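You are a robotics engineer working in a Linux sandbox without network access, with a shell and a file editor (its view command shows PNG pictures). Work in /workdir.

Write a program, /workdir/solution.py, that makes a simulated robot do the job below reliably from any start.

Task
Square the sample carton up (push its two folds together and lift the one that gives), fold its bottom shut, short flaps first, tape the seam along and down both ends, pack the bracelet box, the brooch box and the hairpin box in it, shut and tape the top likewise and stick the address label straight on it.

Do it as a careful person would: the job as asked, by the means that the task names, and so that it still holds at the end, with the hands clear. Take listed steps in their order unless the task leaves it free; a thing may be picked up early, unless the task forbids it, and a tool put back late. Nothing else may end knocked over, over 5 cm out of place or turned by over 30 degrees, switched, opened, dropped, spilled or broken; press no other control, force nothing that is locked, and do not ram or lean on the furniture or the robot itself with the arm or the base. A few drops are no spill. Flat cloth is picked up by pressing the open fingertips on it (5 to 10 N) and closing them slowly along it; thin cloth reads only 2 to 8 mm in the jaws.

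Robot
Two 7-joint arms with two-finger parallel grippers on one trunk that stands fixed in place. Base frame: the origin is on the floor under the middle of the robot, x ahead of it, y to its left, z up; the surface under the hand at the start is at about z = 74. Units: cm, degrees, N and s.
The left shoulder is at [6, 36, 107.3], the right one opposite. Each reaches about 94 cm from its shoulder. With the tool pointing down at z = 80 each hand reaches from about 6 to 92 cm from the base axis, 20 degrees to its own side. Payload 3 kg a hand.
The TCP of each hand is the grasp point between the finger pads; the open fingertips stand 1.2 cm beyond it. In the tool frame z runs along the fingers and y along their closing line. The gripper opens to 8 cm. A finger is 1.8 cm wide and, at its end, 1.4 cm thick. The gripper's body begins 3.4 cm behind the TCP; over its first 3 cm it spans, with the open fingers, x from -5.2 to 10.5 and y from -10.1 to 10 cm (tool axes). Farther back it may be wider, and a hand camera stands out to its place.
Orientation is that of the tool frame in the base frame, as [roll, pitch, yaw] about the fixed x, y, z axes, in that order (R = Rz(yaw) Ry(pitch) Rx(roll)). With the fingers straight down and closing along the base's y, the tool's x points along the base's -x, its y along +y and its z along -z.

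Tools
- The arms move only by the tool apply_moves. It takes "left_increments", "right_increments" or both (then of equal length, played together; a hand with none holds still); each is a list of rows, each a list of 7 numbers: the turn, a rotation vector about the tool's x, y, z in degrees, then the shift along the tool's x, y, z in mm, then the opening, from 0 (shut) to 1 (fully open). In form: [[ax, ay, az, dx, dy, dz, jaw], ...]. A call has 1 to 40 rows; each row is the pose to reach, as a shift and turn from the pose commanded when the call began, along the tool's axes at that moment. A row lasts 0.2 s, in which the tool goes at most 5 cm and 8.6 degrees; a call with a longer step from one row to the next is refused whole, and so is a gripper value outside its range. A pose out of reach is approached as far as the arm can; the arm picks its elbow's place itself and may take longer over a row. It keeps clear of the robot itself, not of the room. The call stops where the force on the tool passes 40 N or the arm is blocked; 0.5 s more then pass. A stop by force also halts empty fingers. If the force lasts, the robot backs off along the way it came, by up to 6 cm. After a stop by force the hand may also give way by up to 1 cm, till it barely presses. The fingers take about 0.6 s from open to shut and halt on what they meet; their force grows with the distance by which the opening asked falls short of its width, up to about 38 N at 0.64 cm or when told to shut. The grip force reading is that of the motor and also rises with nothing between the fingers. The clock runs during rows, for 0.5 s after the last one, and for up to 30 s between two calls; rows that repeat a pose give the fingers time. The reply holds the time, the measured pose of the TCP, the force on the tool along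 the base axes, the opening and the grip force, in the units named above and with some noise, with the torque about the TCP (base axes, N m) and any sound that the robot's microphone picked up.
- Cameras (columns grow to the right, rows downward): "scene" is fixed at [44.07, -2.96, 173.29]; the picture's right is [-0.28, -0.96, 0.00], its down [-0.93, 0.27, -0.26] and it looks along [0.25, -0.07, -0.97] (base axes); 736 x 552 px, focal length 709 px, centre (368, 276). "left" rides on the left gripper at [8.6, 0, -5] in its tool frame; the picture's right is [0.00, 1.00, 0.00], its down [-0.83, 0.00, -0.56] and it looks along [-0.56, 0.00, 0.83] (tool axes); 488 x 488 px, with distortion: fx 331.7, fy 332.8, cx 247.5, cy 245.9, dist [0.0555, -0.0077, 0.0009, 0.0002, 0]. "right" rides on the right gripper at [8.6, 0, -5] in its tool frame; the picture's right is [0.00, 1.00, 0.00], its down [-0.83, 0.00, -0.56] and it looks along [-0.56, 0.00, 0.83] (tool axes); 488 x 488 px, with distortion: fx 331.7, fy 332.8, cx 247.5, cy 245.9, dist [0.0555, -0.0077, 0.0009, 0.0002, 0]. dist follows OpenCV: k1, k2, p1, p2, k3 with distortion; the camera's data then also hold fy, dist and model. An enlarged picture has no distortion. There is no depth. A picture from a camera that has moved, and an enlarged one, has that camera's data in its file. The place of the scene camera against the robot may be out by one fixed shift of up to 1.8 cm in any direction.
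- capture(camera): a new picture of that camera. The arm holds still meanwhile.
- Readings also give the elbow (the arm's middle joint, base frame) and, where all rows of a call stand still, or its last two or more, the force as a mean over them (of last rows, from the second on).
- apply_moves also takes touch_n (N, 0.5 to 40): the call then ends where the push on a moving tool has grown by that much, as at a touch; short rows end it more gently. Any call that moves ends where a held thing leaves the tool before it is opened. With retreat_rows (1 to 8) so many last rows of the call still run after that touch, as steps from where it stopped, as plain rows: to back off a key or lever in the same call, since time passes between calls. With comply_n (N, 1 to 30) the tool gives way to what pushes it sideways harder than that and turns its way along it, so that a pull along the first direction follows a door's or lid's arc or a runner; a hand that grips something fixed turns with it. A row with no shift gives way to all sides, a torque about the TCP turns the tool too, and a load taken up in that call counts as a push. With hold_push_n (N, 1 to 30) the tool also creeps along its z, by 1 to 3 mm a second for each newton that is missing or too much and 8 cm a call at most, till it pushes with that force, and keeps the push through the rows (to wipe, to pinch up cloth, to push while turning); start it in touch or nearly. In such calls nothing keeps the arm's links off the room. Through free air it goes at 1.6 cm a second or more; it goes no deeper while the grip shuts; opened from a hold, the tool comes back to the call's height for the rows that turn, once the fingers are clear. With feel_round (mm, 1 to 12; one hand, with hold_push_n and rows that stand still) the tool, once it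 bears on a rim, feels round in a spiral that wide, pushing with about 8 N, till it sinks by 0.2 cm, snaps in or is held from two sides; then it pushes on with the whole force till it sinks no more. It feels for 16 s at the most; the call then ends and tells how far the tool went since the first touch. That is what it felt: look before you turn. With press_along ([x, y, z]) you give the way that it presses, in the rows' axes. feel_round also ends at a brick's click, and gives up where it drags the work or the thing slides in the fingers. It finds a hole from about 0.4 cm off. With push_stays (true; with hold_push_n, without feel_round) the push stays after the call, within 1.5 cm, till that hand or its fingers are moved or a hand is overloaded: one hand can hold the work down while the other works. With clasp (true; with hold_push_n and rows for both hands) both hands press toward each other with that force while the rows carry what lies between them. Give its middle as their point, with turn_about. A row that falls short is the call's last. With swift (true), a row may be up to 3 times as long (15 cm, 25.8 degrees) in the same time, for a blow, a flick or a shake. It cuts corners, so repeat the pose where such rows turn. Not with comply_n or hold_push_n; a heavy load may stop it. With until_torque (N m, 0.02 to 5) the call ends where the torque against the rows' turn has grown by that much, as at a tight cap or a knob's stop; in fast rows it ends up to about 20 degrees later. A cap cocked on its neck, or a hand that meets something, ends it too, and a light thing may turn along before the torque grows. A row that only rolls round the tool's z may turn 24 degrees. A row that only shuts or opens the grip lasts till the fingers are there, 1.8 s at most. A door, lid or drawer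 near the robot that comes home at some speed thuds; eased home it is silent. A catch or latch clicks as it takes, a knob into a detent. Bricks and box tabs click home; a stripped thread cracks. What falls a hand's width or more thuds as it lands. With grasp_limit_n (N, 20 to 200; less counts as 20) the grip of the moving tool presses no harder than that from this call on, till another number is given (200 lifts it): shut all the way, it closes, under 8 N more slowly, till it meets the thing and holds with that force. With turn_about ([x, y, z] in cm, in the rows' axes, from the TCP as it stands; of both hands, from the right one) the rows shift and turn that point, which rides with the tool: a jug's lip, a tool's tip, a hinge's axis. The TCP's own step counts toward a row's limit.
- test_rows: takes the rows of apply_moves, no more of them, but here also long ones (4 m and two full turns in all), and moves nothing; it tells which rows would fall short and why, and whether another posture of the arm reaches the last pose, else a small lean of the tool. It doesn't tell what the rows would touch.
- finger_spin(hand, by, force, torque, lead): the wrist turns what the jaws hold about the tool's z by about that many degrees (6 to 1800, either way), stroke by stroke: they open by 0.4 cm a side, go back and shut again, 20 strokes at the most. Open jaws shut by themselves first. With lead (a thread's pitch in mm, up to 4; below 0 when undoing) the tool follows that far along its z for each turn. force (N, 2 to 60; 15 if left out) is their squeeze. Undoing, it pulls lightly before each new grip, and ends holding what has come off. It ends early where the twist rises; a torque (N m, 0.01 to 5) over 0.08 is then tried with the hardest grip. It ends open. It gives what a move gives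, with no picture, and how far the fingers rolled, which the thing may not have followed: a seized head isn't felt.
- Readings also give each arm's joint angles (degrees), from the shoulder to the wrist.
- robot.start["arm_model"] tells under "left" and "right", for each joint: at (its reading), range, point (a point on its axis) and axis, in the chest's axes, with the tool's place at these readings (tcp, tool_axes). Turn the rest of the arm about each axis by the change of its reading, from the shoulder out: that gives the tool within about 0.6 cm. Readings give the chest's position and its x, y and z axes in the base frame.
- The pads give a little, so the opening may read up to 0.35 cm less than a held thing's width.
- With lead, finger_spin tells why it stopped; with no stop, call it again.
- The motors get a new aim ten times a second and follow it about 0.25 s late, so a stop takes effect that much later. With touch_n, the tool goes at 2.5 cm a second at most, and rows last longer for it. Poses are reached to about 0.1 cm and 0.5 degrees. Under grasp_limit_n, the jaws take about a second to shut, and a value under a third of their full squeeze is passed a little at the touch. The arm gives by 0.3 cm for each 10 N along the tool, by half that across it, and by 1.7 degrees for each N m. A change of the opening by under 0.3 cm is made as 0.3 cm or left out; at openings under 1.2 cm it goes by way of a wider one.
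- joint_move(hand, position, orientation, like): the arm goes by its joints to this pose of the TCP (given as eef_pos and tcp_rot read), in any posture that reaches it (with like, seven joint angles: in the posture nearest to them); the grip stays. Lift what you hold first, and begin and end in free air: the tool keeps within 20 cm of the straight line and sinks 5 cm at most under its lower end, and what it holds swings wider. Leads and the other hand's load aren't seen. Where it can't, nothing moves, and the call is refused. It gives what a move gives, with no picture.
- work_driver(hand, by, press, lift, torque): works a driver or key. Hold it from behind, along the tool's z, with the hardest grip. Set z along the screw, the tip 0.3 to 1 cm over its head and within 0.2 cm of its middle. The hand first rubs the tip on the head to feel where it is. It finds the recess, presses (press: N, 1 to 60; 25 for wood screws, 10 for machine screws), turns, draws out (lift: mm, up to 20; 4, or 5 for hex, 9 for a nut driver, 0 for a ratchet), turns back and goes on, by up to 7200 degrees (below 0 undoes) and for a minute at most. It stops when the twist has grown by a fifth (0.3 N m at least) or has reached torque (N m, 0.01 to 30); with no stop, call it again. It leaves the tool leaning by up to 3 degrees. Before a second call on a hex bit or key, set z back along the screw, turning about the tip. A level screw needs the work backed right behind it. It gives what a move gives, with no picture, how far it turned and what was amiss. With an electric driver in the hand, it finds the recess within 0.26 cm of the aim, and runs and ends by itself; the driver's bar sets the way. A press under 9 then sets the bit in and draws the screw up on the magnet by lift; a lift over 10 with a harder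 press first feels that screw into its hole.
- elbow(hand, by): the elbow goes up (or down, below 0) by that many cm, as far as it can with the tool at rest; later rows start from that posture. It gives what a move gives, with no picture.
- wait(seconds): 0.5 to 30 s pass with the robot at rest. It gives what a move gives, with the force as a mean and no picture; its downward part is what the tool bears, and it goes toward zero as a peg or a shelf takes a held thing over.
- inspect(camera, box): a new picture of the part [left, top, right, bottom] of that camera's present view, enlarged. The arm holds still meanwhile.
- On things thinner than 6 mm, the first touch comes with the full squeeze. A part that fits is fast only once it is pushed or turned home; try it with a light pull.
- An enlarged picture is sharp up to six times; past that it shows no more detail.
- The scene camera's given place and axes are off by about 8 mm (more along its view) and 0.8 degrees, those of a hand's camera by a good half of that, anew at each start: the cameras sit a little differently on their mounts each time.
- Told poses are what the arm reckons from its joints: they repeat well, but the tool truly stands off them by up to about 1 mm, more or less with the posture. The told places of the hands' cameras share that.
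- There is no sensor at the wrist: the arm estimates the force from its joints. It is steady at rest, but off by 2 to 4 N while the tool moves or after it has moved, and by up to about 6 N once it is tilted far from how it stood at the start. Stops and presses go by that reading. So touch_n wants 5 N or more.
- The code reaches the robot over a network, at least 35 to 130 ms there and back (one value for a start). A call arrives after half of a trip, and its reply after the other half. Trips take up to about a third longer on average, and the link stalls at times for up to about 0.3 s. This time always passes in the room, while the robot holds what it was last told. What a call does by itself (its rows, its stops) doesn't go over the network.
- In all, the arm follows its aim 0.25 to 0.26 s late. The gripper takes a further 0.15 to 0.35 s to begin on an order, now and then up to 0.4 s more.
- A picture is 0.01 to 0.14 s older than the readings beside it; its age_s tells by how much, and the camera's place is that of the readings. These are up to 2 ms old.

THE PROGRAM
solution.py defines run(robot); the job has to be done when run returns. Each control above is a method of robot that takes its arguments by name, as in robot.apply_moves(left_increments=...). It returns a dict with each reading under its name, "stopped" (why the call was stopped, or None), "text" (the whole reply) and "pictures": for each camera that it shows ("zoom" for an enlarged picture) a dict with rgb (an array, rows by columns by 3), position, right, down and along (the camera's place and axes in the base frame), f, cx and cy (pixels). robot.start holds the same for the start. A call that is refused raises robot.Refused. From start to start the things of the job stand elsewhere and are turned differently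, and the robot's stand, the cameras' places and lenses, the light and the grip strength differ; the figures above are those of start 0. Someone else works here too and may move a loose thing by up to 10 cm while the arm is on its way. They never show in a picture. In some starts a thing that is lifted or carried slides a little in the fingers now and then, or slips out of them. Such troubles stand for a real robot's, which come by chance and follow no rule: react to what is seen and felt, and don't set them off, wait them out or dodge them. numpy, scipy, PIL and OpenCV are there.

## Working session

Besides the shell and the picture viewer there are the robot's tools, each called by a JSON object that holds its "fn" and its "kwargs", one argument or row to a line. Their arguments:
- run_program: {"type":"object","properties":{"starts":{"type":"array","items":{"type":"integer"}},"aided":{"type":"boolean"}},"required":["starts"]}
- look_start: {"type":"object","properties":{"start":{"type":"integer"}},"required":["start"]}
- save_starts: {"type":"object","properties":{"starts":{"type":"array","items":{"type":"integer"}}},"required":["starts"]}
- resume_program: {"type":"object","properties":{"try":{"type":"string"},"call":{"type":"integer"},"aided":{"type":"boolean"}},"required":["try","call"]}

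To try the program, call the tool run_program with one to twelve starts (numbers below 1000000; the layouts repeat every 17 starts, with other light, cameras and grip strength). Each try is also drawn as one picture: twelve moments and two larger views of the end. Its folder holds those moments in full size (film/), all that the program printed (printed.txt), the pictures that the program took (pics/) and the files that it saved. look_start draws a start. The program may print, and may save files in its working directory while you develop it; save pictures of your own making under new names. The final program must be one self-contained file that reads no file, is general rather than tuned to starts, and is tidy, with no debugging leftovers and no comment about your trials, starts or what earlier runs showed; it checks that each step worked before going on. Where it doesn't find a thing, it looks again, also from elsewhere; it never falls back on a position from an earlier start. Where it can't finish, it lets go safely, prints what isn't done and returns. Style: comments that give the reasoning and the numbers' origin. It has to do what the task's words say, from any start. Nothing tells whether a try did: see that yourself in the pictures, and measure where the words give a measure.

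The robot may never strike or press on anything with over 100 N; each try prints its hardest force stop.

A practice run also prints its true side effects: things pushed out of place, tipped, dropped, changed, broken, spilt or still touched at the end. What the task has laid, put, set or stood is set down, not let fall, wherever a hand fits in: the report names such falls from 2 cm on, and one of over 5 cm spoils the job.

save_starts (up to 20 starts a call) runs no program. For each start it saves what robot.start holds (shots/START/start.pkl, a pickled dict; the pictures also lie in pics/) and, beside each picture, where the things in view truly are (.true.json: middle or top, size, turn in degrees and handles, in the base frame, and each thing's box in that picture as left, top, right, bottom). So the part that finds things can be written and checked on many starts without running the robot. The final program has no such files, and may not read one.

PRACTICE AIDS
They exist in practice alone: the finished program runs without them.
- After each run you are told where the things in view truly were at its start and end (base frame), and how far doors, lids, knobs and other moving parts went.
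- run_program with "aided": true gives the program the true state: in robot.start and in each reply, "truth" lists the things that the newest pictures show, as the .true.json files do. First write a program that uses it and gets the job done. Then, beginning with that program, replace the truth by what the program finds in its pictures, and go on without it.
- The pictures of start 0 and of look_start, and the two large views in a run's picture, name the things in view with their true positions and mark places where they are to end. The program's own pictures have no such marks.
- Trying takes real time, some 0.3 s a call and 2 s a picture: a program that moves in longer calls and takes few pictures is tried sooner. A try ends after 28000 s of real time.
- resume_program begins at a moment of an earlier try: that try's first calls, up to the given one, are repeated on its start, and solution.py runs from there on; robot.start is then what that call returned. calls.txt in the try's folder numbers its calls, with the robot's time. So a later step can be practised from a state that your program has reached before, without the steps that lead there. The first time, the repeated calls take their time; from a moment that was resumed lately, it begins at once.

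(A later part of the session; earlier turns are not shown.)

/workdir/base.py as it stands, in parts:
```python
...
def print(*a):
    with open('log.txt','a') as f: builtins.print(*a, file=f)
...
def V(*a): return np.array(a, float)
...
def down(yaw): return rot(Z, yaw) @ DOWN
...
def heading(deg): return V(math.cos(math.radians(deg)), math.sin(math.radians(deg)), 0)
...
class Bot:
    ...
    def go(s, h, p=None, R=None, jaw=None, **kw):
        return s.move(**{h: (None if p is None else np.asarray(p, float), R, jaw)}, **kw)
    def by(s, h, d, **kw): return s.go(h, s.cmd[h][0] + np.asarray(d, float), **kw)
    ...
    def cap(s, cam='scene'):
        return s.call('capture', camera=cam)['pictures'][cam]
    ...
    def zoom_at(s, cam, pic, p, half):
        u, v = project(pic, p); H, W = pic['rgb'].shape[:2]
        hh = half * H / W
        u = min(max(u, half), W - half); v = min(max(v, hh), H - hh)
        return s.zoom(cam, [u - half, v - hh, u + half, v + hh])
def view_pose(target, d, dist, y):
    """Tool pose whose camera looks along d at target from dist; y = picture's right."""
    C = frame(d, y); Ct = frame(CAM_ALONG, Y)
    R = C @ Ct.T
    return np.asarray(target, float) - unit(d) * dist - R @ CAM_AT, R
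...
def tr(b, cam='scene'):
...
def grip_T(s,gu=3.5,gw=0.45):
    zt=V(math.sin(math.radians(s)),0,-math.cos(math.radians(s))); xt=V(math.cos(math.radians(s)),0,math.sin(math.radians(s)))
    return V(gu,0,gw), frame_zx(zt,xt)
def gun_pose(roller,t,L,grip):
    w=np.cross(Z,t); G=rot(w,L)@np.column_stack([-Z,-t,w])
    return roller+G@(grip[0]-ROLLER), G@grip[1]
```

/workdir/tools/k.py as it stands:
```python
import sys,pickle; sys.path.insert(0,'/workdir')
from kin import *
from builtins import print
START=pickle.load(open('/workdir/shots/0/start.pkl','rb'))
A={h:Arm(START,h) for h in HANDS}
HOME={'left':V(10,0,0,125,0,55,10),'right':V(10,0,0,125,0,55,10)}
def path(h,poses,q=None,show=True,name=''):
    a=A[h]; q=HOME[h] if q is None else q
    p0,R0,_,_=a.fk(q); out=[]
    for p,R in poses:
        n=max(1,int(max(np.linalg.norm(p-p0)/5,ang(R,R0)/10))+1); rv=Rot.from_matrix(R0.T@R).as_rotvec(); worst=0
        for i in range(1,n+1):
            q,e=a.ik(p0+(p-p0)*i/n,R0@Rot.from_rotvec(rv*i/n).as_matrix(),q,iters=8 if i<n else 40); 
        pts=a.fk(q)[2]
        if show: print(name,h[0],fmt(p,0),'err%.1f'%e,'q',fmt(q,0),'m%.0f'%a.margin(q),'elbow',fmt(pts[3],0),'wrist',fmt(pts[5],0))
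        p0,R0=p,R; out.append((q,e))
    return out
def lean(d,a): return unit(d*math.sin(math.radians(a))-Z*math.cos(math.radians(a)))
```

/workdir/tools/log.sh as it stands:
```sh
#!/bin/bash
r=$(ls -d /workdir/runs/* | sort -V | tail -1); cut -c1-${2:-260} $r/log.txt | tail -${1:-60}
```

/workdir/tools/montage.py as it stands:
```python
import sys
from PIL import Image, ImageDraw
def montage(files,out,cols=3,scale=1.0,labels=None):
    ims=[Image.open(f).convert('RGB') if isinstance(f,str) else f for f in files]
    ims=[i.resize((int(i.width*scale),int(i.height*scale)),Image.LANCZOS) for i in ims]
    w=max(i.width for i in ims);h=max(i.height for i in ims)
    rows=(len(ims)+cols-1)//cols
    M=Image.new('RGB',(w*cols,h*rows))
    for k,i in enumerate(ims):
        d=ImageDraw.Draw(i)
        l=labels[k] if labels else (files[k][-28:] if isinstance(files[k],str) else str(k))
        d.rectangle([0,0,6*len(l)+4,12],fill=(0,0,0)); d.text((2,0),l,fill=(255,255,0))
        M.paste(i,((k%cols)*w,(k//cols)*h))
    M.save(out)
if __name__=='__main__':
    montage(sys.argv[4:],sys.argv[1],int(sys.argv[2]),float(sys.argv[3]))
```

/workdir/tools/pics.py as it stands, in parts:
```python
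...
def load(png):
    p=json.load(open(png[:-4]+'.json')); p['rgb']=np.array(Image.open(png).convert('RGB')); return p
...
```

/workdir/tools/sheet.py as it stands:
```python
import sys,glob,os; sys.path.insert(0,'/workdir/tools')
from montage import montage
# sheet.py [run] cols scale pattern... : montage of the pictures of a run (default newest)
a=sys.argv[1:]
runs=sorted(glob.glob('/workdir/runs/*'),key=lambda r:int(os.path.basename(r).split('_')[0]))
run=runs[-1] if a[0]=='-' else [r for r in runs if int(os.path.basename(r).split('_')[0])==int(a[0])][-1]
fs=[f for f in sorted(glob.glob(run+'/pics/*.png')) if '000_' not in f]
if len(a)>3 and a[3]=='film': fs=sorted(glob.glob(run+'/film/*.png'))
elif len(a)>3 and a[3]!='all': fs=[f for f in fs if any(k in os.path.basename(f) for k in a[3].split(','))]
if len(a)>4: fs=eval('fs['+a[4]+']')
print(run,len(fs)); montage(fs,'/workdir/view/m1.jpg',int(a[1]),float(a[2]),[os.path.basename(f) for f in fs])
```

View /workdir/view/m1.jpg

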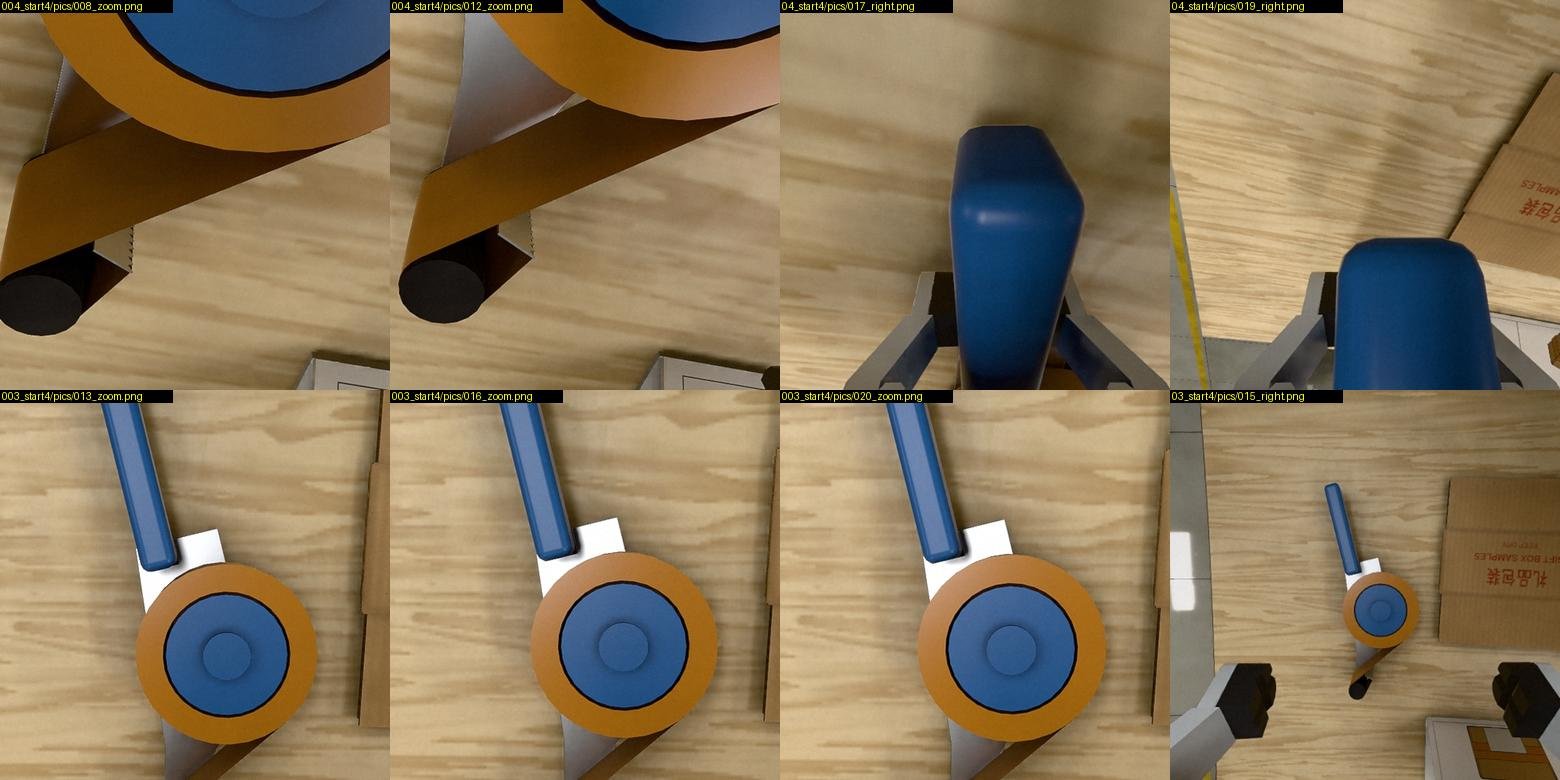

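```bash
cd /workdir && cat > solution.py <<'E'
import sys; sys.path.insert(0,'/workdir')
from base import *
def gt(b):
    g=b.truth['blue tape gun']; print('  gun',g['centre'],g['yaw'],g['tilt'],g.get('handles'),g['foot_top_z'],[(k,b.truth[k]) for k in b.seen if 'tape' in k and 'gun' not in k])
def run(robot):
    b = Bot(robot); b.jaw['right']=0
    grip=grip_T(25.5,3.5,0); t=heading(135)
    b.by('left',8*Z)
    pv,Rv=view_pose(V(66,-30,76),V(0,-0.75,-0.65),32,V(-1,0,0)); b.go('left',pv,Rv)
    pic=b.cap('left')
    def look(p):
        b.zoom_at('left',pic,p,130); gt(b)
    for L,d,p in ((0,1,V(70,-35,76.4)),(-30,1,V(72,-33,76.4)),(30,1,V(70,-35,76.4)),(0,-1,V(64,-30,76.4))):
        b.go('right',*gun_pose(p+2*Z,t,L,grip)); b.by('right',-4*Z,touch_n=6,step=0.5)
        b.by('right',-0.6*Z,hold=5)
        b.by('right',5*d*t,step=0.5,hold=2); print(b.last['right_moment'])
        b.by('right',2*Z+2*d*t,step=1,hold=3); look(p+4*d*t)
    tr(b)
E
```

```text
(no output)
```

{"fn": "resume_program", "kwargs": {
  "try": "028_start4",
  "call": 16,
  "aided": true
}}

```text
start 4: the program ran to its end; ended at 64 s after 28 calls; force stops 0; side effects: sample gun is still touched; picture: runs/030_start4/film.png
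truly, at the start (base frame, cm): sample carton middle [66.5, -14.0, 74.2], turned -93.0 degrees; bracelet box middle [68.0, 6.8, 75.6], turned 150.0 degrees; sample carton inside top [62.3, -13.8, 81.8], turned -93.0 degrees; brooch box middle [51.8, 11.8, 75.8], turned -61.0 degrees; hairpin box middle [51.0, 26.4, 75.5], turned 151.0 degrees; address label middle [78.5, 17.6, 81.5], turned -98.0 degrees; sample carton back bottom flap middle [57.1, -28.5, 75.1], turned to 0.0 degrees (shut 90.0, open 0.0); sample carton front bottom flap middle [57.9, -13.5, 74.2], turned to 0.0 degrees (shut 90.0, open 0.0); sample carton left bottom flap middle [58.5, -10.1, 74.8], turned to 0.0 degrees (shut 90.0, open 0.0); sample carton back wall middle [65.7, -29.0, 75.1], turned to 178.0 degrees (shut 90.0, open 0.0); sample carton left wall middle [66.7, -10.5, 74.8], turned to 2.0 degrees (shut 90.0, open 0.0); sample carton back top flap middle [74.3, -29.5, 75.1], turned to 0.0 degrees (shut 90.0, open 0.0); label feeder middle [81.0, 17.2, 77.7], turned -98.0 degrees; sample carton front top flap middle [75.2, -14.5, 74.2], turned to 0.0 degrees (shut 90.0, open 0.0); sample carton left top flap middle [75.0, -11.0, 74.8], turned to 0.0 degrees (shut 90.0, open 0.0); blue tape gun middle [68.7, -51.2, 76.9], turned 13.0 degrees
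truly, at the end (base frame, cm): sample carton inside top [62.3, -13.8, 81.8], turned -93.0 degrees; brooch box middle [50.8, 11.4, 75.8], turned -61.0 degrees; hairpin box middle [51.0, 26.4, 75.5], turned 151.0 degrees; address label middle [78.5, 17.6, 81.5], turned -98.0 degrees; blue tape gun middle [72.4, -38.5, 91.9], turned 60.0 degrees; sample carton left wall middle [66.7, -10.5, 74.8], turned to 2.0 degrees (shut 90.0, open 0.0); sample carton left bottom flap middle [58.5, -10.1, 74.8], turned to 0.0 degrees (shut 90.0, open 0.0); sample carton left top flap middle [75.0, -11.0, 74.8], turned to 0.0 degrees (shut 90.0, open 0.0); sample carton front bottom flap middle [57.9, -13.5, 74.2], turned to 0.0 degrees (shut 90.0, open 0.0); sample carton front top flap middle [75.2, -14.5, 74.2], turned to 0.0 degrees (shut 90.0, open 0.0); sample carton back wall middle [65.7, -29.0, 75.1], turned to 178.0 degrees (shut 90.0, open 0.0); sample carton back top flap middle [74.3, -29.5, 75.1], turned to 0.3 degrees (shut 90.0, open 0.0); sample carton back bottom flap middle [57.1, -28.5, 75.1], turned to 0.0 degrees (shut 90.0, open 0.0); label feeder middle [81.0, 17.2, 77.7], turned -98.0 degrees; leaflet middle [99.8, -21.3, 87.3], turned -91.0 degrees
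truly, parts that move: sample carton back bottom flap turns from 90 (shut) to 0 (open) degrees: 0 at the start, 0 to 0 on the way, 0 at the end; sample carton front bottom flap turns from 90 (shut) to 0 (open) degrees: 0 at the start, 0 to 0 on the way, 0 at the end; sample carton left bottom flap turns from 90 (shut) to 0 (open) degrees: 0 at the start, 0 to 0 on the way, 0 at the end; sample carton back wall turns from 90 (shut) to 0 (open) degrees: 178 at the start, 178 to 178 on the way, 178 at the end; sample carton left wall turns from 90 (shut) to 0 (open) degrees: 2 at the start, 2 to 2 on the way, 2 at the end; sample carton back top flap turns from 90 (shut) to 0 (open) degrees: 0 at the start, 0 to 0.3 on the way, 0.3 at the end; sample carton front top flap turns from 90 (shut) to 0 (open) degrees: 0 at the start, 0 to 0 on the way, 0 at the end; sample carton left top flap turns from 90 (shut) to 0 (open) degrees: 0 at the start, 0 to 0 on the way, 0 at the end
```

```bash
cd /workdir && tools/log.sh 60 170; python3 tools/sheet.py - 3 0.7 left,zoom
```

```text
#1 t25.7 L [59.8 -6.9 93.5] e0.1/0 F[-0 0 5] w8.0/0 
#2 t27.1 L [66.0 -9.8 87.8] e0.1/1 F[-1 2 7] w8.0/0 
#4 t28.1 R [72.3 -37.3 98.1] e0.0/0 F[0 1 -5] w2.2/28 
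#5 t29.8 R [72.3 -37.3 96.2] e2.1/0 F[0 1 -3] w2.2/28 row 6 (right hand): the force on the tool changed by as much as was asked; the 
#6 t31.6 R [72.3 -37.3 96.2] e0.6/0 F[1 -0 12] w2.2/28 
#7 t34.5 R [68.8 -33.8 96.3] e0.7/1 F[2 -2 16] w2.2/28 
[0.77, 0.24, -0.15]
#8 t36.2 R [67.3 -32.3 97.6] e0.0/0 F[1 0 -5] w2.2/28 
  gun [68.5, -33.6, 91.7] 61.0 90 [[67.2, -32.4, 101.0]] [76.3, 107.0] []
#10 t38.1 R [80.9 -41.9 93.9] e0.1/1 F[1 2 -5] w2.2/28 
#11 t39.9 R [80.9 -41.9 91.8] e1.9/1 F[1 1 -3] w2.2/28 row 6 (right hand): the force on the tool changed by as much as was asked; the 
#12 t41.6 R [81.0 -42.0 91.5] e0.3/1 F[2 1 2] w2.2/28 
#13 t44.6 R [77.4 -38.5 91.5] e0.3/1 F[3 -0 4] w2.2/28 
[0.97, 0.74, 0.06]
#14 t46.4 R [76.0 -37.0 93.1] e0.1/1 F[1 0 -6] w2.2/28 
  gun [74.9, -36.1, 87.1] 135.0 90 [[77.1, -38.3, 96.1]] [70.7, 103.5] []
#16 t48.9 R [65.0 -30.0 96.8] e0.2/0 F[-0 2 -4] w2.2/28 
#17 t50.0 R [64.8 -29.9 95.9] e2.8/1 F[-0 1 -5] w2.2/28  right hand out of reach, approached as far as the arm can: row 3 (row 3: joint 6 at its end (1 is at the shoulder
   SHORT right [ -73.2   67.4   77.2  144.1    4.9  -32.7 -109.6]
#18 t51.8 R [64.7 -30.0 95.3] e0.1/0 F[0 1 -3] w2.2/28 
#19 t52.7 R [64.4 -29.6 95.3] e4.5/1 F[0 2 -5] w2.2/28  right hand out of reach, approached as far as the arm can: row 2 (row 2: joint 6 at its end (1 is at the shoulder)
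   SHORT right [ -72.1   64.2   73.6  144.7   -3.1  -32.7 -100.8]
[0.63, 0.29, -0.2]
#20 t53.7 R [63.8 -29.2 96.1] e1.8/1 F[-1 0 -4] w2.2/28  right hand out of reach, approached as far as the arm can: row 2 (row 2: joint 6 at its end (1 is at the shoulder
   SHORT right [-72.3  61.3  73.8 145.8  -4.4 -32.6 -97.7]
  gun [67.0, -32.4, 91.9] -44.0 90 [[62.5, -28.1, 99.1]] [75.4, 108.3] []
#22 t55.3 R [66.2 -32.2 98.2] e0.1/0 F[-0 1 -5] w2.2/28 
#23 t56.9 R [66.3 -32.1 96.4] e2.3/0 F[1 2 -3] w2.2/28 row 5 (right hand): the force on the tool changed by as much as was asked; the 
#24 t58.7 R [66.3 -32.3 96.4] e0.6/0 F[1 0 12] w2.2/28 
#25 t61.6 R [69.8 -35.7 96.1] e0.3/1 F[-0 1 4] w2.2/28 
[0.65, 0.74, -0.07]
#26 t63.4 R [71.2 -37.2 97.8] e0.1/0 F[-0 2 -5] w2.2/29 
  gun [72.4, -38.5, 91.9] 60.0 90 [[71.1, -37.3, 101.2]] [76.5, 107.2] []
   T in[62.3, -13.8, 81.8] -93.0 bb=0 bt=0 bw=178 fb=0 ft=0 lb=0 lt=0 lw=2
/workdir/runs/030_start4 5
```

View /workdir/view/m1.jpg

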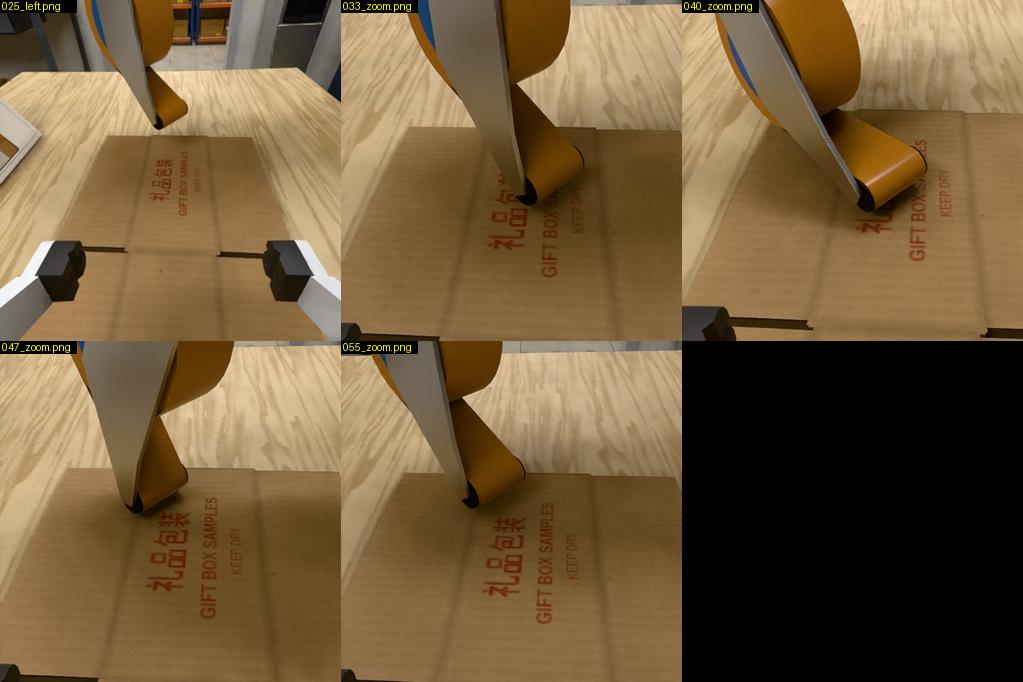

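```bash
cd /workdir
cat > tools/layouts.py <<'E'
import json,glob,sys; sys.path.insert(0,'/workdir')
from base import *
from builtins import print
from PIL import Image
ims=[]
for s in range(17):
    T={}
    for f in glob.glob(f'/workdir/shots/{s}/pics/*.true.json'):
        for t in json.load(open(f))['things']: T[t['name']]=t
    im=np.full((300,390,3),255,np.uint8)
    def px(p): return (int((45-p[1])*3),int((115-p[0])*3))
    for x in range(20,110,10): cv2.line(im,px((x,45)),px((x,-85)),(225,225,225)); cv2.putText(im,str(x),px((x,45)),0,0.3,(0,0,0))
    for y in range(-80,45,10): cv2.line(im,px((15,y)),px((115,y)),(225,225,225) if y else (150,150,150)); cv2.putText(im,str(y),px((16,y)),0,0.3,(0,0,0))
    def rect(c,yaw,a,b,col):
        u=heading(yaw);v=np.cross(Z,u); c=V(*c)
        cv2.polylines(im,[np.array([px(c+u*i*a/2+v*j*b/2) for i,j in((1,1),(1,-1),(-1,-1),(-1,1))])],True,col,2)
    for n,col in (('bracelet box',(120,0,200)),('brooch box',(0,160,0)),('hairpin box',(200,180,0)),('label feeder',(0,0,0)),('address label',(150,150,150)),('blue tape gun',(0,0,255)),('leaflet',(255,0,0))):
        if n in T: rect(T[n]['centre'],T[n]['yaw'],*T[n]['size'][:2],col)
    c=T.get('sample carton')
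    if c:
        u=heading(c['yaw']); m=V(*c['centre'])+7.5*u; rect(m,c['yaw'],37,24.6,(160,90,20)); cv2.circle(im,px(m+18.5*u),4,(160,90,20),-1)
    cv2.putText(im,str(s),(360,20),0,0.6,(255,0,0)); ims.append(im)
ims+= [np.full_like(im,255)]*3
Image.fromarray(np.vstack([np.hstack(ims[i:i+5]) for i in range(0,20,5)])).save('/workdir/view/m1.jpg',quality=85)
E
python3 tools/layouts.py
```

```text
(no output)
```

View /workdir/view/m1.jpg

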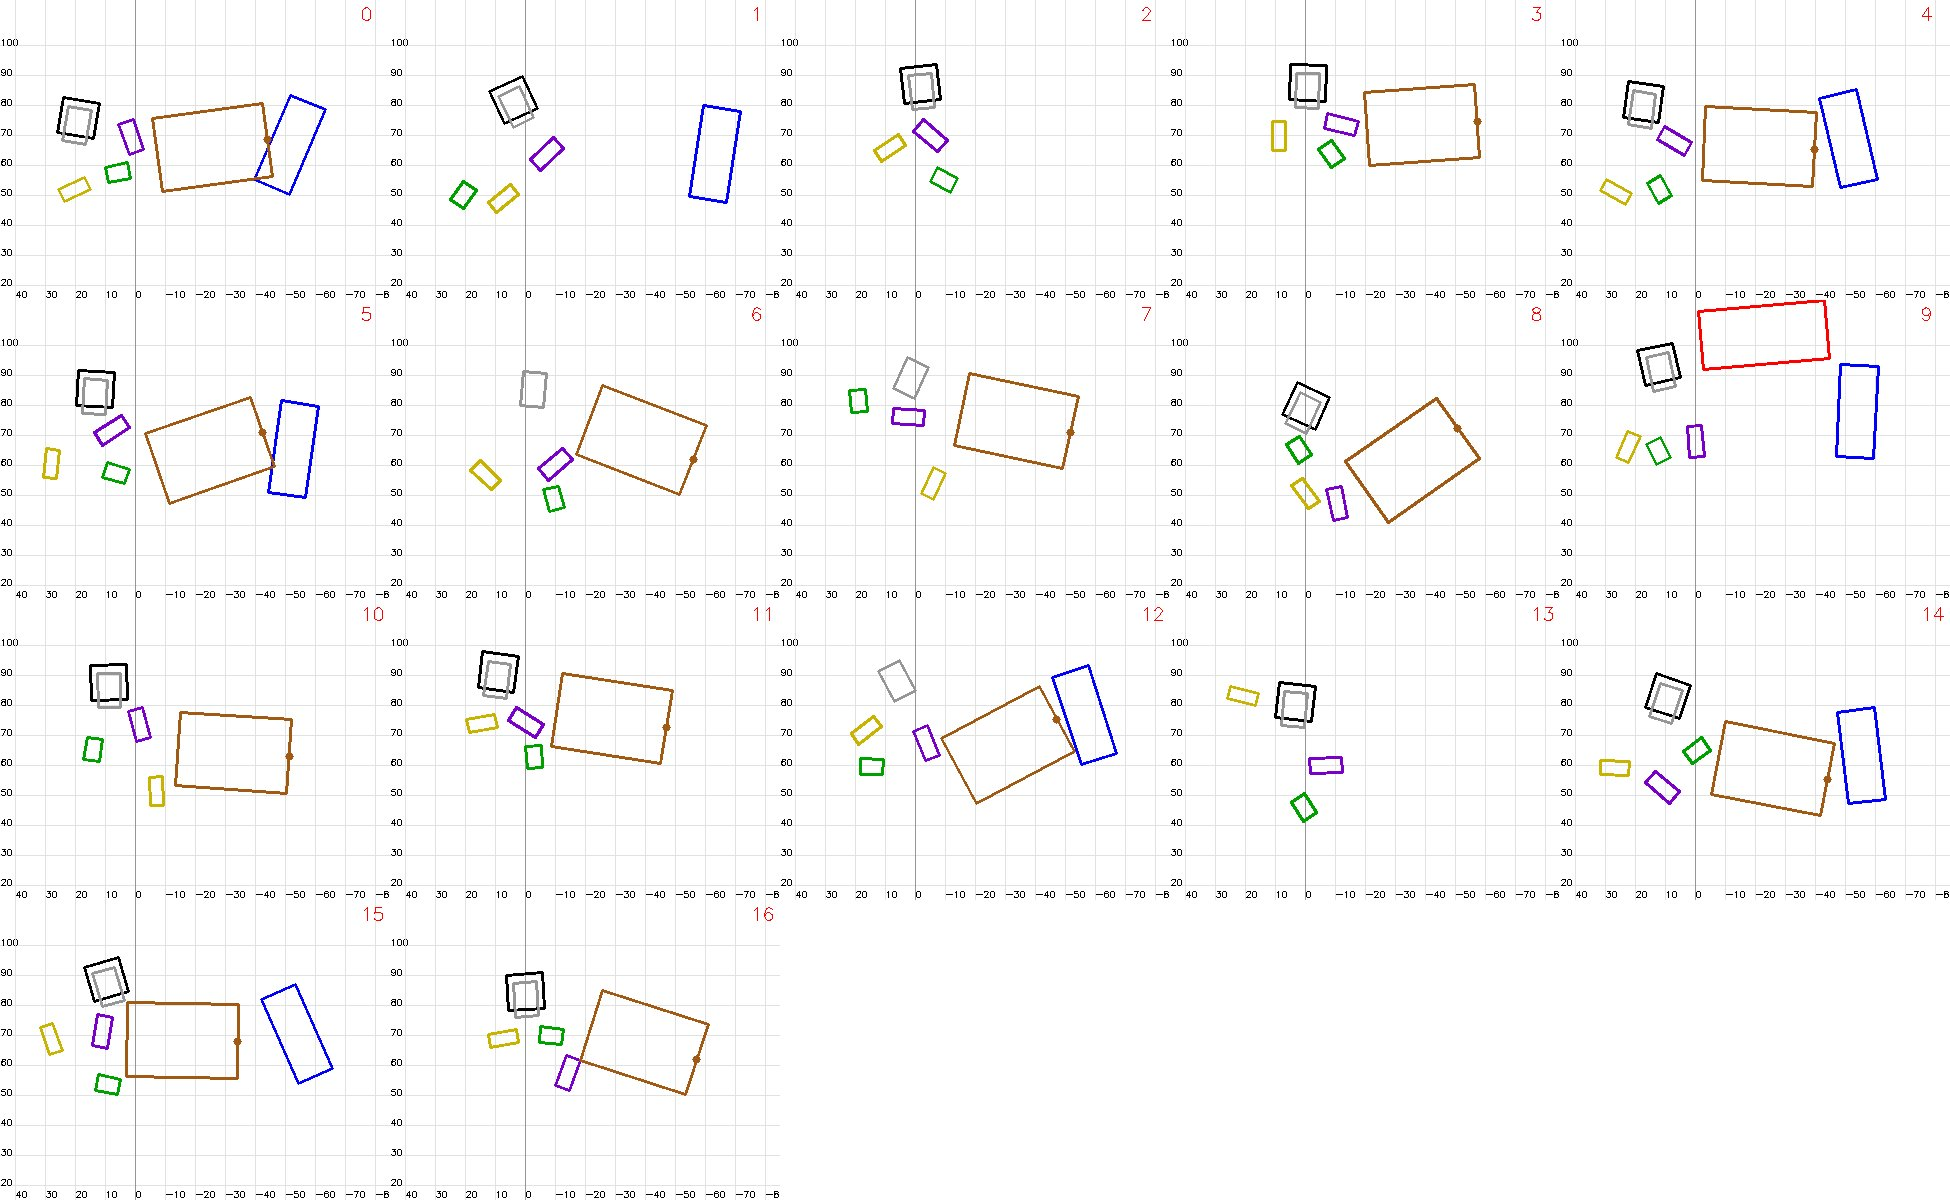

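```bash
cd /workdir && ls runs/013_start4 runs/014_start4; cut -c1-170 runs/013_start4/log.txt | tail -40; python3 tools/sheet.py 13 4 0.5 film
```

```text
runs/013_start4:
calls.txt
film
film.png
log.txt
pics
printed.txt
solution.py

runs/014_start4:
calls.txt
film
film.png
log.txt
pics
printed.txt
solution.py
   T C[46.7, -16.7, 74.2] y-94.0 t0 in[42.5, -16.5, 81.8] -94.0 bb=0 bt=0 bw=160 fb=0 ft=0 lb=0 lt=0 lw=20
{'name': 'sample carton back top flap', 'centre': [54.4, -31.3, 79.7], 'handles': [[57.4, -31.5, 79.7]], 'moves': 'turns', 'axis': [0.06, 1.0, 0.0], 'pivot': [50.6, -31.1
[[-0.07 -0.76 -0.64]
 [-1.    0.05  0.04]
 [ 0.    0.64 -0.77]]
#2 t49.2 L [45.1 25.0 99.9] e0.1/0 F[-1 -0 1] w7.8/0 
#3 t54.9 R [62.4 -24.4 91.9] e0.1/0 F[0 -0 -0] w4.1/0 
#4 t56.3 R [62.4 -24.4 80.0] e0.1/0 F[1 -0 -0] w4.1/0 
#5 t57.8 R [57.3 -24.0 79.9] e0.1/0 F[2 -1 -1] w4.1/0 
   T C[46.7, -16.7, 74.2] y-94.0 t0 in[42.5, -16.5, 81.8] -94.0 bb=0 bt=0 bw=160 fb=0 ft=0 lb=0 lt=0 lw=20
#8 t59.3 R [57.4 -24.1 79.9] e0.1/0 F[2 -0 -0] w1.4/12 
   T C[46.7, -16.1, 75.5] y-93.0 t7 in[41.6, -15.8, 82.6] -93.0 bb=-0 bt=-9 bw=174 fb=1 ft=0 lb=-1 lt=0 lw=6 rt=-0
#9 t60.9 R [56.7 -24.0 84.3] e2.7/7 F[1 -1 -3] w0.9/4 row 6 (right hand): the held thing left the tool; the commanded pose is now the
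   T C[46.9, -15.8, 78.1] y-94.0 t20 in[40.3, -15.3, 83.9] -94.0 bb=-1 bt=-4 bw=175 fb=2 ft=0 lb=-2 lt=-0 lw=5 rt=0
#10 t62.0 R [56.7 -24.0 84.3] e0.1/0 F[2 -1 -2] w0.4/28 
   T C[46.6, -15.6, 78.1] y-95.0 t20 in[40.0, -15.1, 83.9] -95.0 bb=-1 bt=-10 bw=178 fb=2 ft=0 lb=-2 lt=-0 lw=2 rt=0
#13 t65.7 R [55.0 -20.0 104.0] e0.0/0 F[-0 1 -2] w0.3/28 
   T C[61.0, -13.7, 91.5] y-94.0 t88 in[53.2, -13.1, 87.5] -94.0 bb=-1 bt=-2 bw=159 fb=1 ft=0 lb=-1 lt=-0 lw=21 rt=0 rw=21
{'name': 'sample carton back top flap', 'centre': [54.4, -27.3, 100.2], 'handles': [[54.4, -27.3, 103.2]], 'moves': 'turns', 'axis': [0.07, 1.0, 0.01], 'pivot': [54.4, -2
/workdir/runs/013_start4 12
```

View /workdir/view/m1.jpg

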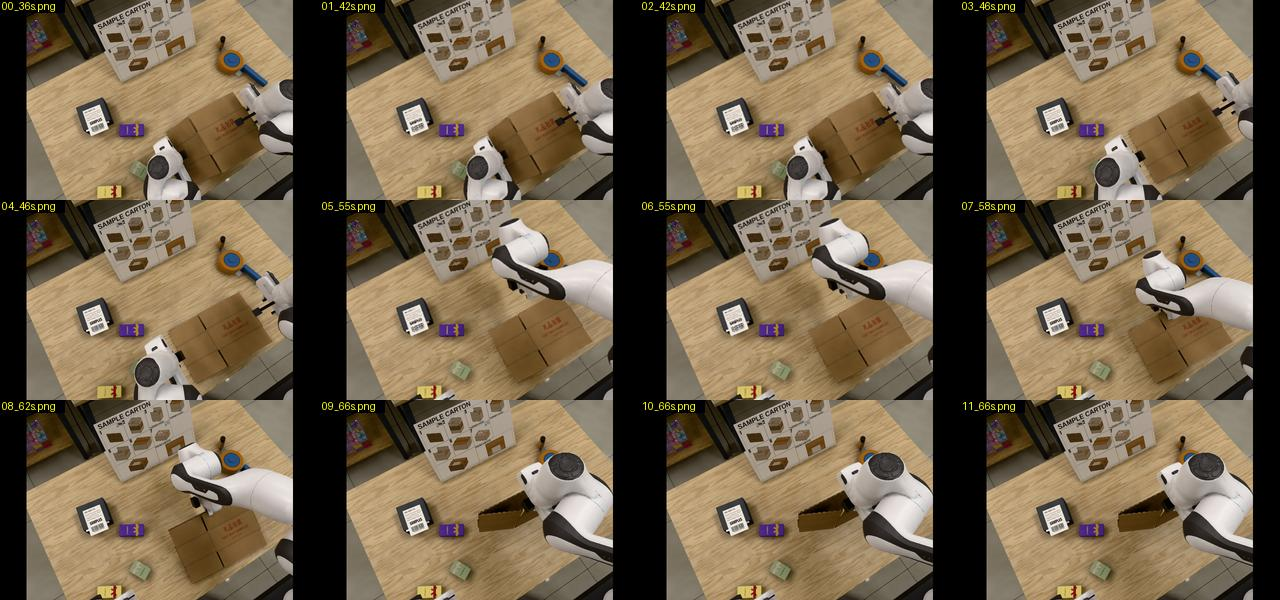

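```bash
cd /workdir && cat runs/013_start4/solution.py; for r in 011 021 023 026; do echo "--- $r"; cat runs/${r}_start4/solution.py; done; cut -c1-150 runs/011_start4/log.txt
```

```text
import sys; sys.path.insert(0,'/workdir')
from base import *
def run(robot):
    b = Bot(robot)
    tr(b)
    h=heading(-94); e=np.cross(Z,h)
    f=V(*b.truth['back top flap']['centre']); print(b.truth['back top flap'], b.truth['left top flap'])
    g=f+2.4*e-7.5*h+0.2*Z
    R=frame(lean(-e,40),Z); print(R)
    if R[1,0]>0: R=frame(lean(-e,40),-Z)
    b.move(left=(V(45,25,100),DOWN,1))
    b.go('right',g+5*e+12*Z,R,0.5); b.go('right',g+5*e); b.go('right',g,step=1); tr(b); b.cap('right')
    b.grip('right',0.15); tr(b,None)
    R2=rot(h,0)@frame(lean(-e,60),R[:,1])
    b.go('right',g+7*Z-1*e,R2,step=1); tr(b,None)
    b.grip('right',0); tr(b); b.cap('right')
    R3=frame(-Z,R[:,1])
    b.go('right',V(55,-20,104),R3,step=2,turn=4); tr(b); print(b.truth['back top flap'],b.truth['back bottom flap'],b.truth['back wall'])
--- 011
import sys; sys.path.insert(0,'/workdir')
from base import *
def run(robot):
    b = Bot(robot); b.verbose=False
    tr(b)
    def lean(d,a): return unit(d*math.sin(math.radians(a))-Z*math.cos(math.radians(a)))
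    c=b.truth['sample carton']; h=heading(c['yaw']); cc=V(*c['centre']); cc[2]=74; e=np.cross(Z,h)
    L=cc-11*h; Hh=cc+26*h
    Rl=frame(-Z, e); Rr=frame(-Z, e)
    def st(tag):
        print(tag,b.n,b.status('left'),b.status('right'), b.truth['left wall']['now'],b.truth['sample carton']['tilt'],b.last['stopped'] or '')
    b.move(left=(L-2*h+5*Z,Rl,0.6), right=(Hh+2*h+5*Z,Rr,0.6))
    b.move(left=(L-1.5*h+1.25*Z,Rl), right=(Hh+1.5*h+2*Z,Rr),step=1)
    b.move(left=(L+0*h+1.25*Z,Rl), right=(Hh-0*h+2*Z,Rr),step=0.3,hold=2); st('sq')
    def arc(th,sq,dz=1.12): 
        t=math.radians(th); return cc+11*h+0.36*Z+15*(math.cos(t)*h+math.sin(t)*Z)+(0.8-sq+0.36*math.sin(t))*h+dz*Z
    def left(th,sq,al):
        R=frame(lean(h,al),e); a=math.radians(al)
        return (L-(0.36*math.sin(math.radians(th))+0.8*math.cos(a)+0.9*math.sin(a)-sq)*h+(0.05+1.2*math.cos(a)+0.6*math.sin(a))*Z,R)
    for th,sq,al,dz in ((6,.8,0,1.12),(14,.8,0,1.1),(22,.4,0,1.0),(35,0.25,5,0.7),(45,0.25,12,0.5),(55,0.25,20,0.3),(68,0.25,21,0.3)):
        b.move(right=(arc(th,sq,dz),),left=left(th,sq,al),step=0.5,turn=2,hold=2); st(th)
    b.by('right',3*h,step=0.3,hold=3); st('release')
    b.by('right',6*h+3*Z,step=1,hold=3); st('release')
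    b.by('left',-3*h+12*Z); tr(b)
--- 021
import sys; sys.path.insert(0,'/workdir')
from base import *
def run(robot):
    b = Bot(robot); b.jaw['right']=0;  b.jaw['left']=0; tr(b)
    h=heading(-94)
    b.move(left=(b.cmd['left'][0]-1.3*h+0.4*X,),right=(b.cmd['right'][0]+1.3*h-0.4*X,),step=1,hold=2); tr(b,None)
    b.grip('left',0.3,hold=3); tr(b,None); b.by('left',6*Z,step=1); tr(b)
    b.call('wait',seconds=10); tr(b,None)
    b.by('right',-1.0*Z,step=1); tr(b,None)
--- 023
import sys; sys.path.insert(0,'/workdir')
from base import *
def run(robot):
    b = Bot(robot); b.jaw['right']=0
    b.move(left=(V(55,15,108),DOWN,1)); tr(b)
    B=V(*b.truth['back top flap']['pivot']); h=heading(b.truth['sample carton']['yaw']); n=np.cross(Z,h)
    P=B-11*h+7.0*n; print(B,P)
    def pose(m,phi,r,le,out=0):
        z=lean(m,le); R=frame_zx(z,Z); x=R[:,0]
        c,s=math.cos(math.radians(phi)),math.sin(math.radians(phi)); d=s*m+c*Z; n=-c*m+s*Z
        E=P+r*d+(0.36+out)*n
        lift=max(0,-1.8*x@n)
        return (E+lift*n-1.2*z+0.9*x,R,1)
    def go(phi,r,le,out=0,**k):
        rep=b.move(left=pose(h,phi,r,le,out),hold=2,**k); tr(b,None)
        if rep['stopped']: raise SystemExit
    try:
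        go(0,2.7,65,8)
        for out in (2,0): go(0,2.7,65,out,step=1)
        for phi,r,le in [(15,2.7,65),(30,2.7,65),(45,2.7,65),(60,2.7,65),(75,2.7,65),(90,2.7,65)]: go(phi,r,le,step=1)
        tr(b); b.cap('left')
        go(70,2.7,65,2,step=1); tr(b)
        for phi,r,le in [(60,2.6,62),(75,2.6,62),(90,2.6,62),(100,2.6,60),(110,2.6,58),(120,2.6,55)]: go(phi,r,le,step=1)
        go(70,2.7,65,2,step=1); tr(b)
    except SystemExit: tr(b)
--- 026
import sys; sys.path.insert(0,'/workdir')
from base import *
def run(robot):
    b = Bot(robot); b.jaw['right']=0; tr(b)
    h=heading(-94); p=b.cmd['left'][0]
    for dz,dh,le in [(-0.5,0,52),(-1,-0.2,48),(-1.4,-0.5,45),(-1.7,-0.9,42)]:
        r=b.move(left=(p+dz*Z+dh*h,frame_zx(lean(h,le),Z),1),step=1,hold=2); tr(b,None)
        if r['stopped']: break
   T C[46.8, -16.3, 74.2] y-93.0 t0 in[42.6, -16.1, 81.8] -93.0 bb=0 bt=0 bw=178 fb=0 ft=0 lb=0 lt=0 lw=2
sq 4 L [47.5 -4.5 75.2] e0.9/1 F[1 22 6] w4.7/0 R [45.5 -43.1 76.0] e0.8/1 F[-1 -21 0] w4.7/0 2.1 0 
6 5 L [47.5 -4.4 75.2] e0.9/1 F[1 22 6] w4.7/0 R [45.5 -43.0 77.1] e0.7/1 F[-0 -21 -1] w4.7/0 6.3 0 
14 6 L [47.6 -4.4 75.2] e0.8/1 F[1 23 6] w4.7/0 R [45.5 -42.6 79.2] e0.7/1 F[-0 -20 0] w4.7/1 14.4 0 
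22 7 L [47.5 -4.4 75.2] e0.4/0 F[2 10 2] w4.7/0 R [45.6 -42.0 81.0] e0.4/1 F[1 -10 0] w4.7/0 21.8 0 
35 8 L [47.4 -4.2 75.3] e0.3/1 F[0 9 1] w4.7/0 R [45.6 -40.6 83.7] e0.3/0 F[-1 -7 2] w4.7/0 33.3 0 
45 9 L [47.5 -4.0 75.4] e0.3/0 F[-1 10 4] w4.7/0 R [45.8 -39.0 85.7] e0.4/0 F[-1 -10 4] w4.7/0 43.4 1 
55 10 L [47.5 -3.9 75.4] e0.3/0 F[-1 13 1] w4.7/1 R [45.9 -37.1 87.4] e0.6/0 F[-0 -12 11] w4.7/0 53.8 1 
68 11 L [47.5 -3.8 75.5] e0.4/0 F[-0 10 2] w4.7/0 R [46.1 -34.0 89.2] e0.7/0 F[-2 -10 17] w4.7/0 67.9 2 
release 12 L [47.4 -4.2 75.5] e0.1/0 F[-1 3 1] w4.7/0 R [45.8 -36.9 88.5] e0.1/0 F[0 1 -1] w4.7/0 55.0 0 
release 13 L [47.4 -4.2 75.5] e0.1/0 F[-0 2 2] w4.7/0 R [45.5 -42.8 91.6] e0.1/0 F[1 2 -1] w4.7/0 20.0 0 
   T C[46.7, -16.7, 74.2] y-94.0 t0 in[42.5, -16.5, 81.8] -94.0 bb=0 bt=0 bw=160 fb=0 ft=0 lb=0 lt=0 lw=20
```

```bash
cd /workdir && python3 - <<'E'
import sys; sys.path.insert(0,'tools')
from k import *
for h in HANDS:
    print(h, A[h].lo, A[h].hi, A[h].ax[0], A[h].ax[6])
    for p in (V(55,-10,98),V(55,0,98)):
        path(h,[(p,down(y)) for y in (0,-90,-180,-90,0,90,180)])
print('pinch for standing')
for h in HANDS:
  for yaw in (90,-90):
    R=rot(Y,-45)@down(yaw); print(h,yaw,R[:,2])
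    path(h,[(V(50,-20,98),down(yaw)),(V(42,-22,82),R),(V(47,-22,80),R),(V(50,-15,90),rot(Y,-50)@down(yaw)),(V(60,-10,98),down(yaw))])
E
```

```text
left [-164.  -99. -164.    6. -164.  -33. -209.] [164.  99. 164. 174. 164. 179. 119.] [ 0.  0. -1.] [ 0. -0.  1.]
 l [55 -10 98] err0.0 q [32 27 13 95 -7 58 47] m72 elbow [23 23 132] wrist [49 -4 119]
 l [55 -10 98] err0.0 q [20 29 27 95 -15 59 -38] m70 elbow [25 25 131] wrist [50 -3 119]
 l [55 -10 98] err0.0 q [9 33 42 95 -25 62 -122] m66 elbow [27 27 130] wrist [50 -3 119]
 l [55 -10 98] err0.0 q [20 29 27 95 -15 59 -38] m70 elbow [25 25 131] wrist [50 -3 119]
 l [55 -10 98] err0.0 q [32 27 13 95 -7 58 47] m72 elbow [23 23 132] wrist [49 -4 119]
 l [55 -10 98] err0.0 q [95 52 -70 92 51 73 106] m13 elbow [11 9 125] wrist [47 -8 119]
 l [55 -10 98] err22.7 q [98 86 -101 90 86 101 119] m0 elbow [10 4 111] wrist [46 -9 119]
 l [55 0 98] err0.0 q [25 16 12 112 -4 53 39] m62 elbow [20 27 135] wrist [48 6 119]
 l [55 0 98] err0.0 q [15 17 22 112 -8 53 -48] m62 elbow [21 29 135] wrist [48 6 119]
 l [55 0 98] err0.0 q [5 19 34 111 -13 54 -135] m63 elbow [22 30 135] wrist [49 6 119]
 l [55 0 98] err0.0 q [16 17 22 112 -8 53 -48] m62 elbow [21 29 135] wrist [48 6 119]
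 l [55 0 98] err0.0 q [26 16 11 112 -4 53 39] m62 elbow [20 27 135] wrist [48 6 119]
 l [55 0 98] err0.0 q [90 28 -59 110 29 58 108] m11 elbow [13 17 133] wrist [47 3 119]
 l [55 0 98] err18.4 q [100 88 -103 106 85 102 119] m0 elbow [8 4 110] wrist [46 -1 119]
right [-164.  -99. -164.    6. -164.  -33. -209.] [164.  99. 164. 174. 164. 179. 119.] [0. 0. 1.] [-0.  0. -1.]
 r [55 -10 98] err0.0 q [19 7 9 123 -1 49 29] m51 elbow [17 -31 138] wrist [47 -14 119]
 r [55 -10 98] err0.0 q [49 8 -21 123 4 49 115] m4 elbow [16 -29 138] wrist [47 -14 119]
 r [55 -10 98] err14.3 q [100 90 -104 117 83 102 119] m0 elbow [9 -4 109] wrist [47 -7 119]
 r [55 -10 98] err0.0 q [104 66 -94 118 67 82 76] m33 elbow [7 -6 121] wrist [46 -8 119]
 r [55 -10 98] err0.0 q [104 50 -88 119 55 70 -8] m49 elbow [8 -10 127] wrist [46 -9 119]
 r [55 -10 98] err0.0 q [102 32 -79 121 38 58 -88] m53 elbow [10 -17 133] wrist [46 -10 119]
 r [55 -10 98] err0.0 q [82 13 -56 123 14 50 -162] m47 elbow [14 -25 137] wrist [47 -13 119]
 r [55 0 98] err0.0 q [25 16 12 112 -4 53 39] m62 elbow [20 -27 135] wrist [48 -6 119]
 r [55 0 98] err0.0 q [89 28 -59 110 28 58 108] m11 elbow [13 -17 133] wrist [47 -3 119]
 r [55 0 98] err18.4 q [100 88 -103 106 85 102 119] m0 elbow [8 -4 110] wrist [46 1 119]
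 r [55 0 98] err0.0 q [103 69 -91 106 69 85 87] m30 elbow [7 -5 119] wrist [46 0 119]
 r [55 0 98] err0.0 q [102 53 -82 108 56 73 2] m46 elbow [8 -9 125] wrist [46 -0 119]
 r [55 0 98] err0.0 q [98 39 -71 109 41 63 -80] m60 elbow [11 -13 130] wrist [46 -2 119]
 r [55 0 98] err0.0 q [82 23 -50 111 22 55 -158] m51 elbow [15 -20 134] wrist [47 -3 119]
pinch for standing
left 90 [ 0.71  0.   -0.71]
 l [50 -20 98] err0.0 q [98 64 -77 79 62 83 114] m5 elbow [10 6 119] wrist [42 -16 119]
 l [42 -22 82] err4.1 q [129 96 -75 103 71 38 119] m0 elbow [-8 7 102] wrist [23 -16 92]
 l [47 -22 80] err3.7 q [121 96 -73 96 70 35 119] m0 elbow [-3 5 102] wrist [28 -16 90]
 l [50 -15 90] err0.0 q [124 87 -76 112 71 28 117] m2 elbow [-5 5 107] wrist [29 -11 97]
 l [60 -10 98] err0.0 q [88 67 -81 80 66 86 101] m18 elbow [15 7 118] wrist [51 -8 119]
left -90 [ 0.71  0.   -0.71]
 l [50 -20 98] err0.0 q [35 36 22 83 -14 64 -31] m63 elbow [24 19 128] wrist [46 -12 119]
 l [42 -22 82] err0.0 q [70 41 -7 103 -70 38 34] m58 elbow [16 11 126] wrist [31 -15 100]
 l [47 -22 80] err0.0 q [66 47 -8 96 -70 35 31] m52 elbow [19 10 123] wrist [36 -14 98]
 l [50 -15 90] err0.0 q [66 30 -13 111 -78 34 32] m63 elbow [17 16 131] wrist [37 -8 107]
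 l [60 -10 98] err0.0 q [31 34 12 84 -8 63 -45] m65 elbow [26 22 129] wrist [54 -4 119]
right 90 [ 0.71  0.   -0.71]
 r [50 -20 98] err0.0 q [17 -6 3 141 0 46 -70] m33 elbow [10 -34 140] wrist [42 -23 119]
 r [42 -22 82] err0.0 q [-10 8 33 159 -145 34 73] m15 elbow [18 -34 138] wrist [33 -25 103]
 r [47 -22 80] err0.0 q [-23 20 39 151 -147 38 64] m17 elbow [24 -38 135] wrist [38 -26 100]
 r [50 -15 90] err0.0 q [-20 6 47 147 -128 29 55] m27 elbow [16 -33 138] wrist [39 -20 109]
 r [60 -10 98] err0.0 q [-25 24 55 113 -24 55 -48] m61 elbow [24 -37 134] wrist [53 -16 119]
right -90 [ 0.71  0.   -0.71]
 r [50 -20 98] err0.0 q [-2 -7 22 140 3 46 107] m12 elbow [10 -33 140] wrist [42 -23 119]
 r [42 -22 82] err15.3 q [-112 -33 153 171 22 -33 119] m0 elbow [18 -16 130] wrist [21 -27 92]
 r [47 -22 80] err14.2 q [-120 -38 154 162 17 -33 119] m0 elbow [22 -16 128] wrist [26 -26 90]
 r [50 -15 90] err2.0 q [-94 -27 136 157 33 -33 107] m0 elbow [13 -17 133] wrist [29 -18 97]
 r [60 -10 98] err0.0 q [-87 -53 97 110 56 73 81] m38 elbow [13 -10 125] wrist [51 -9 119]
```

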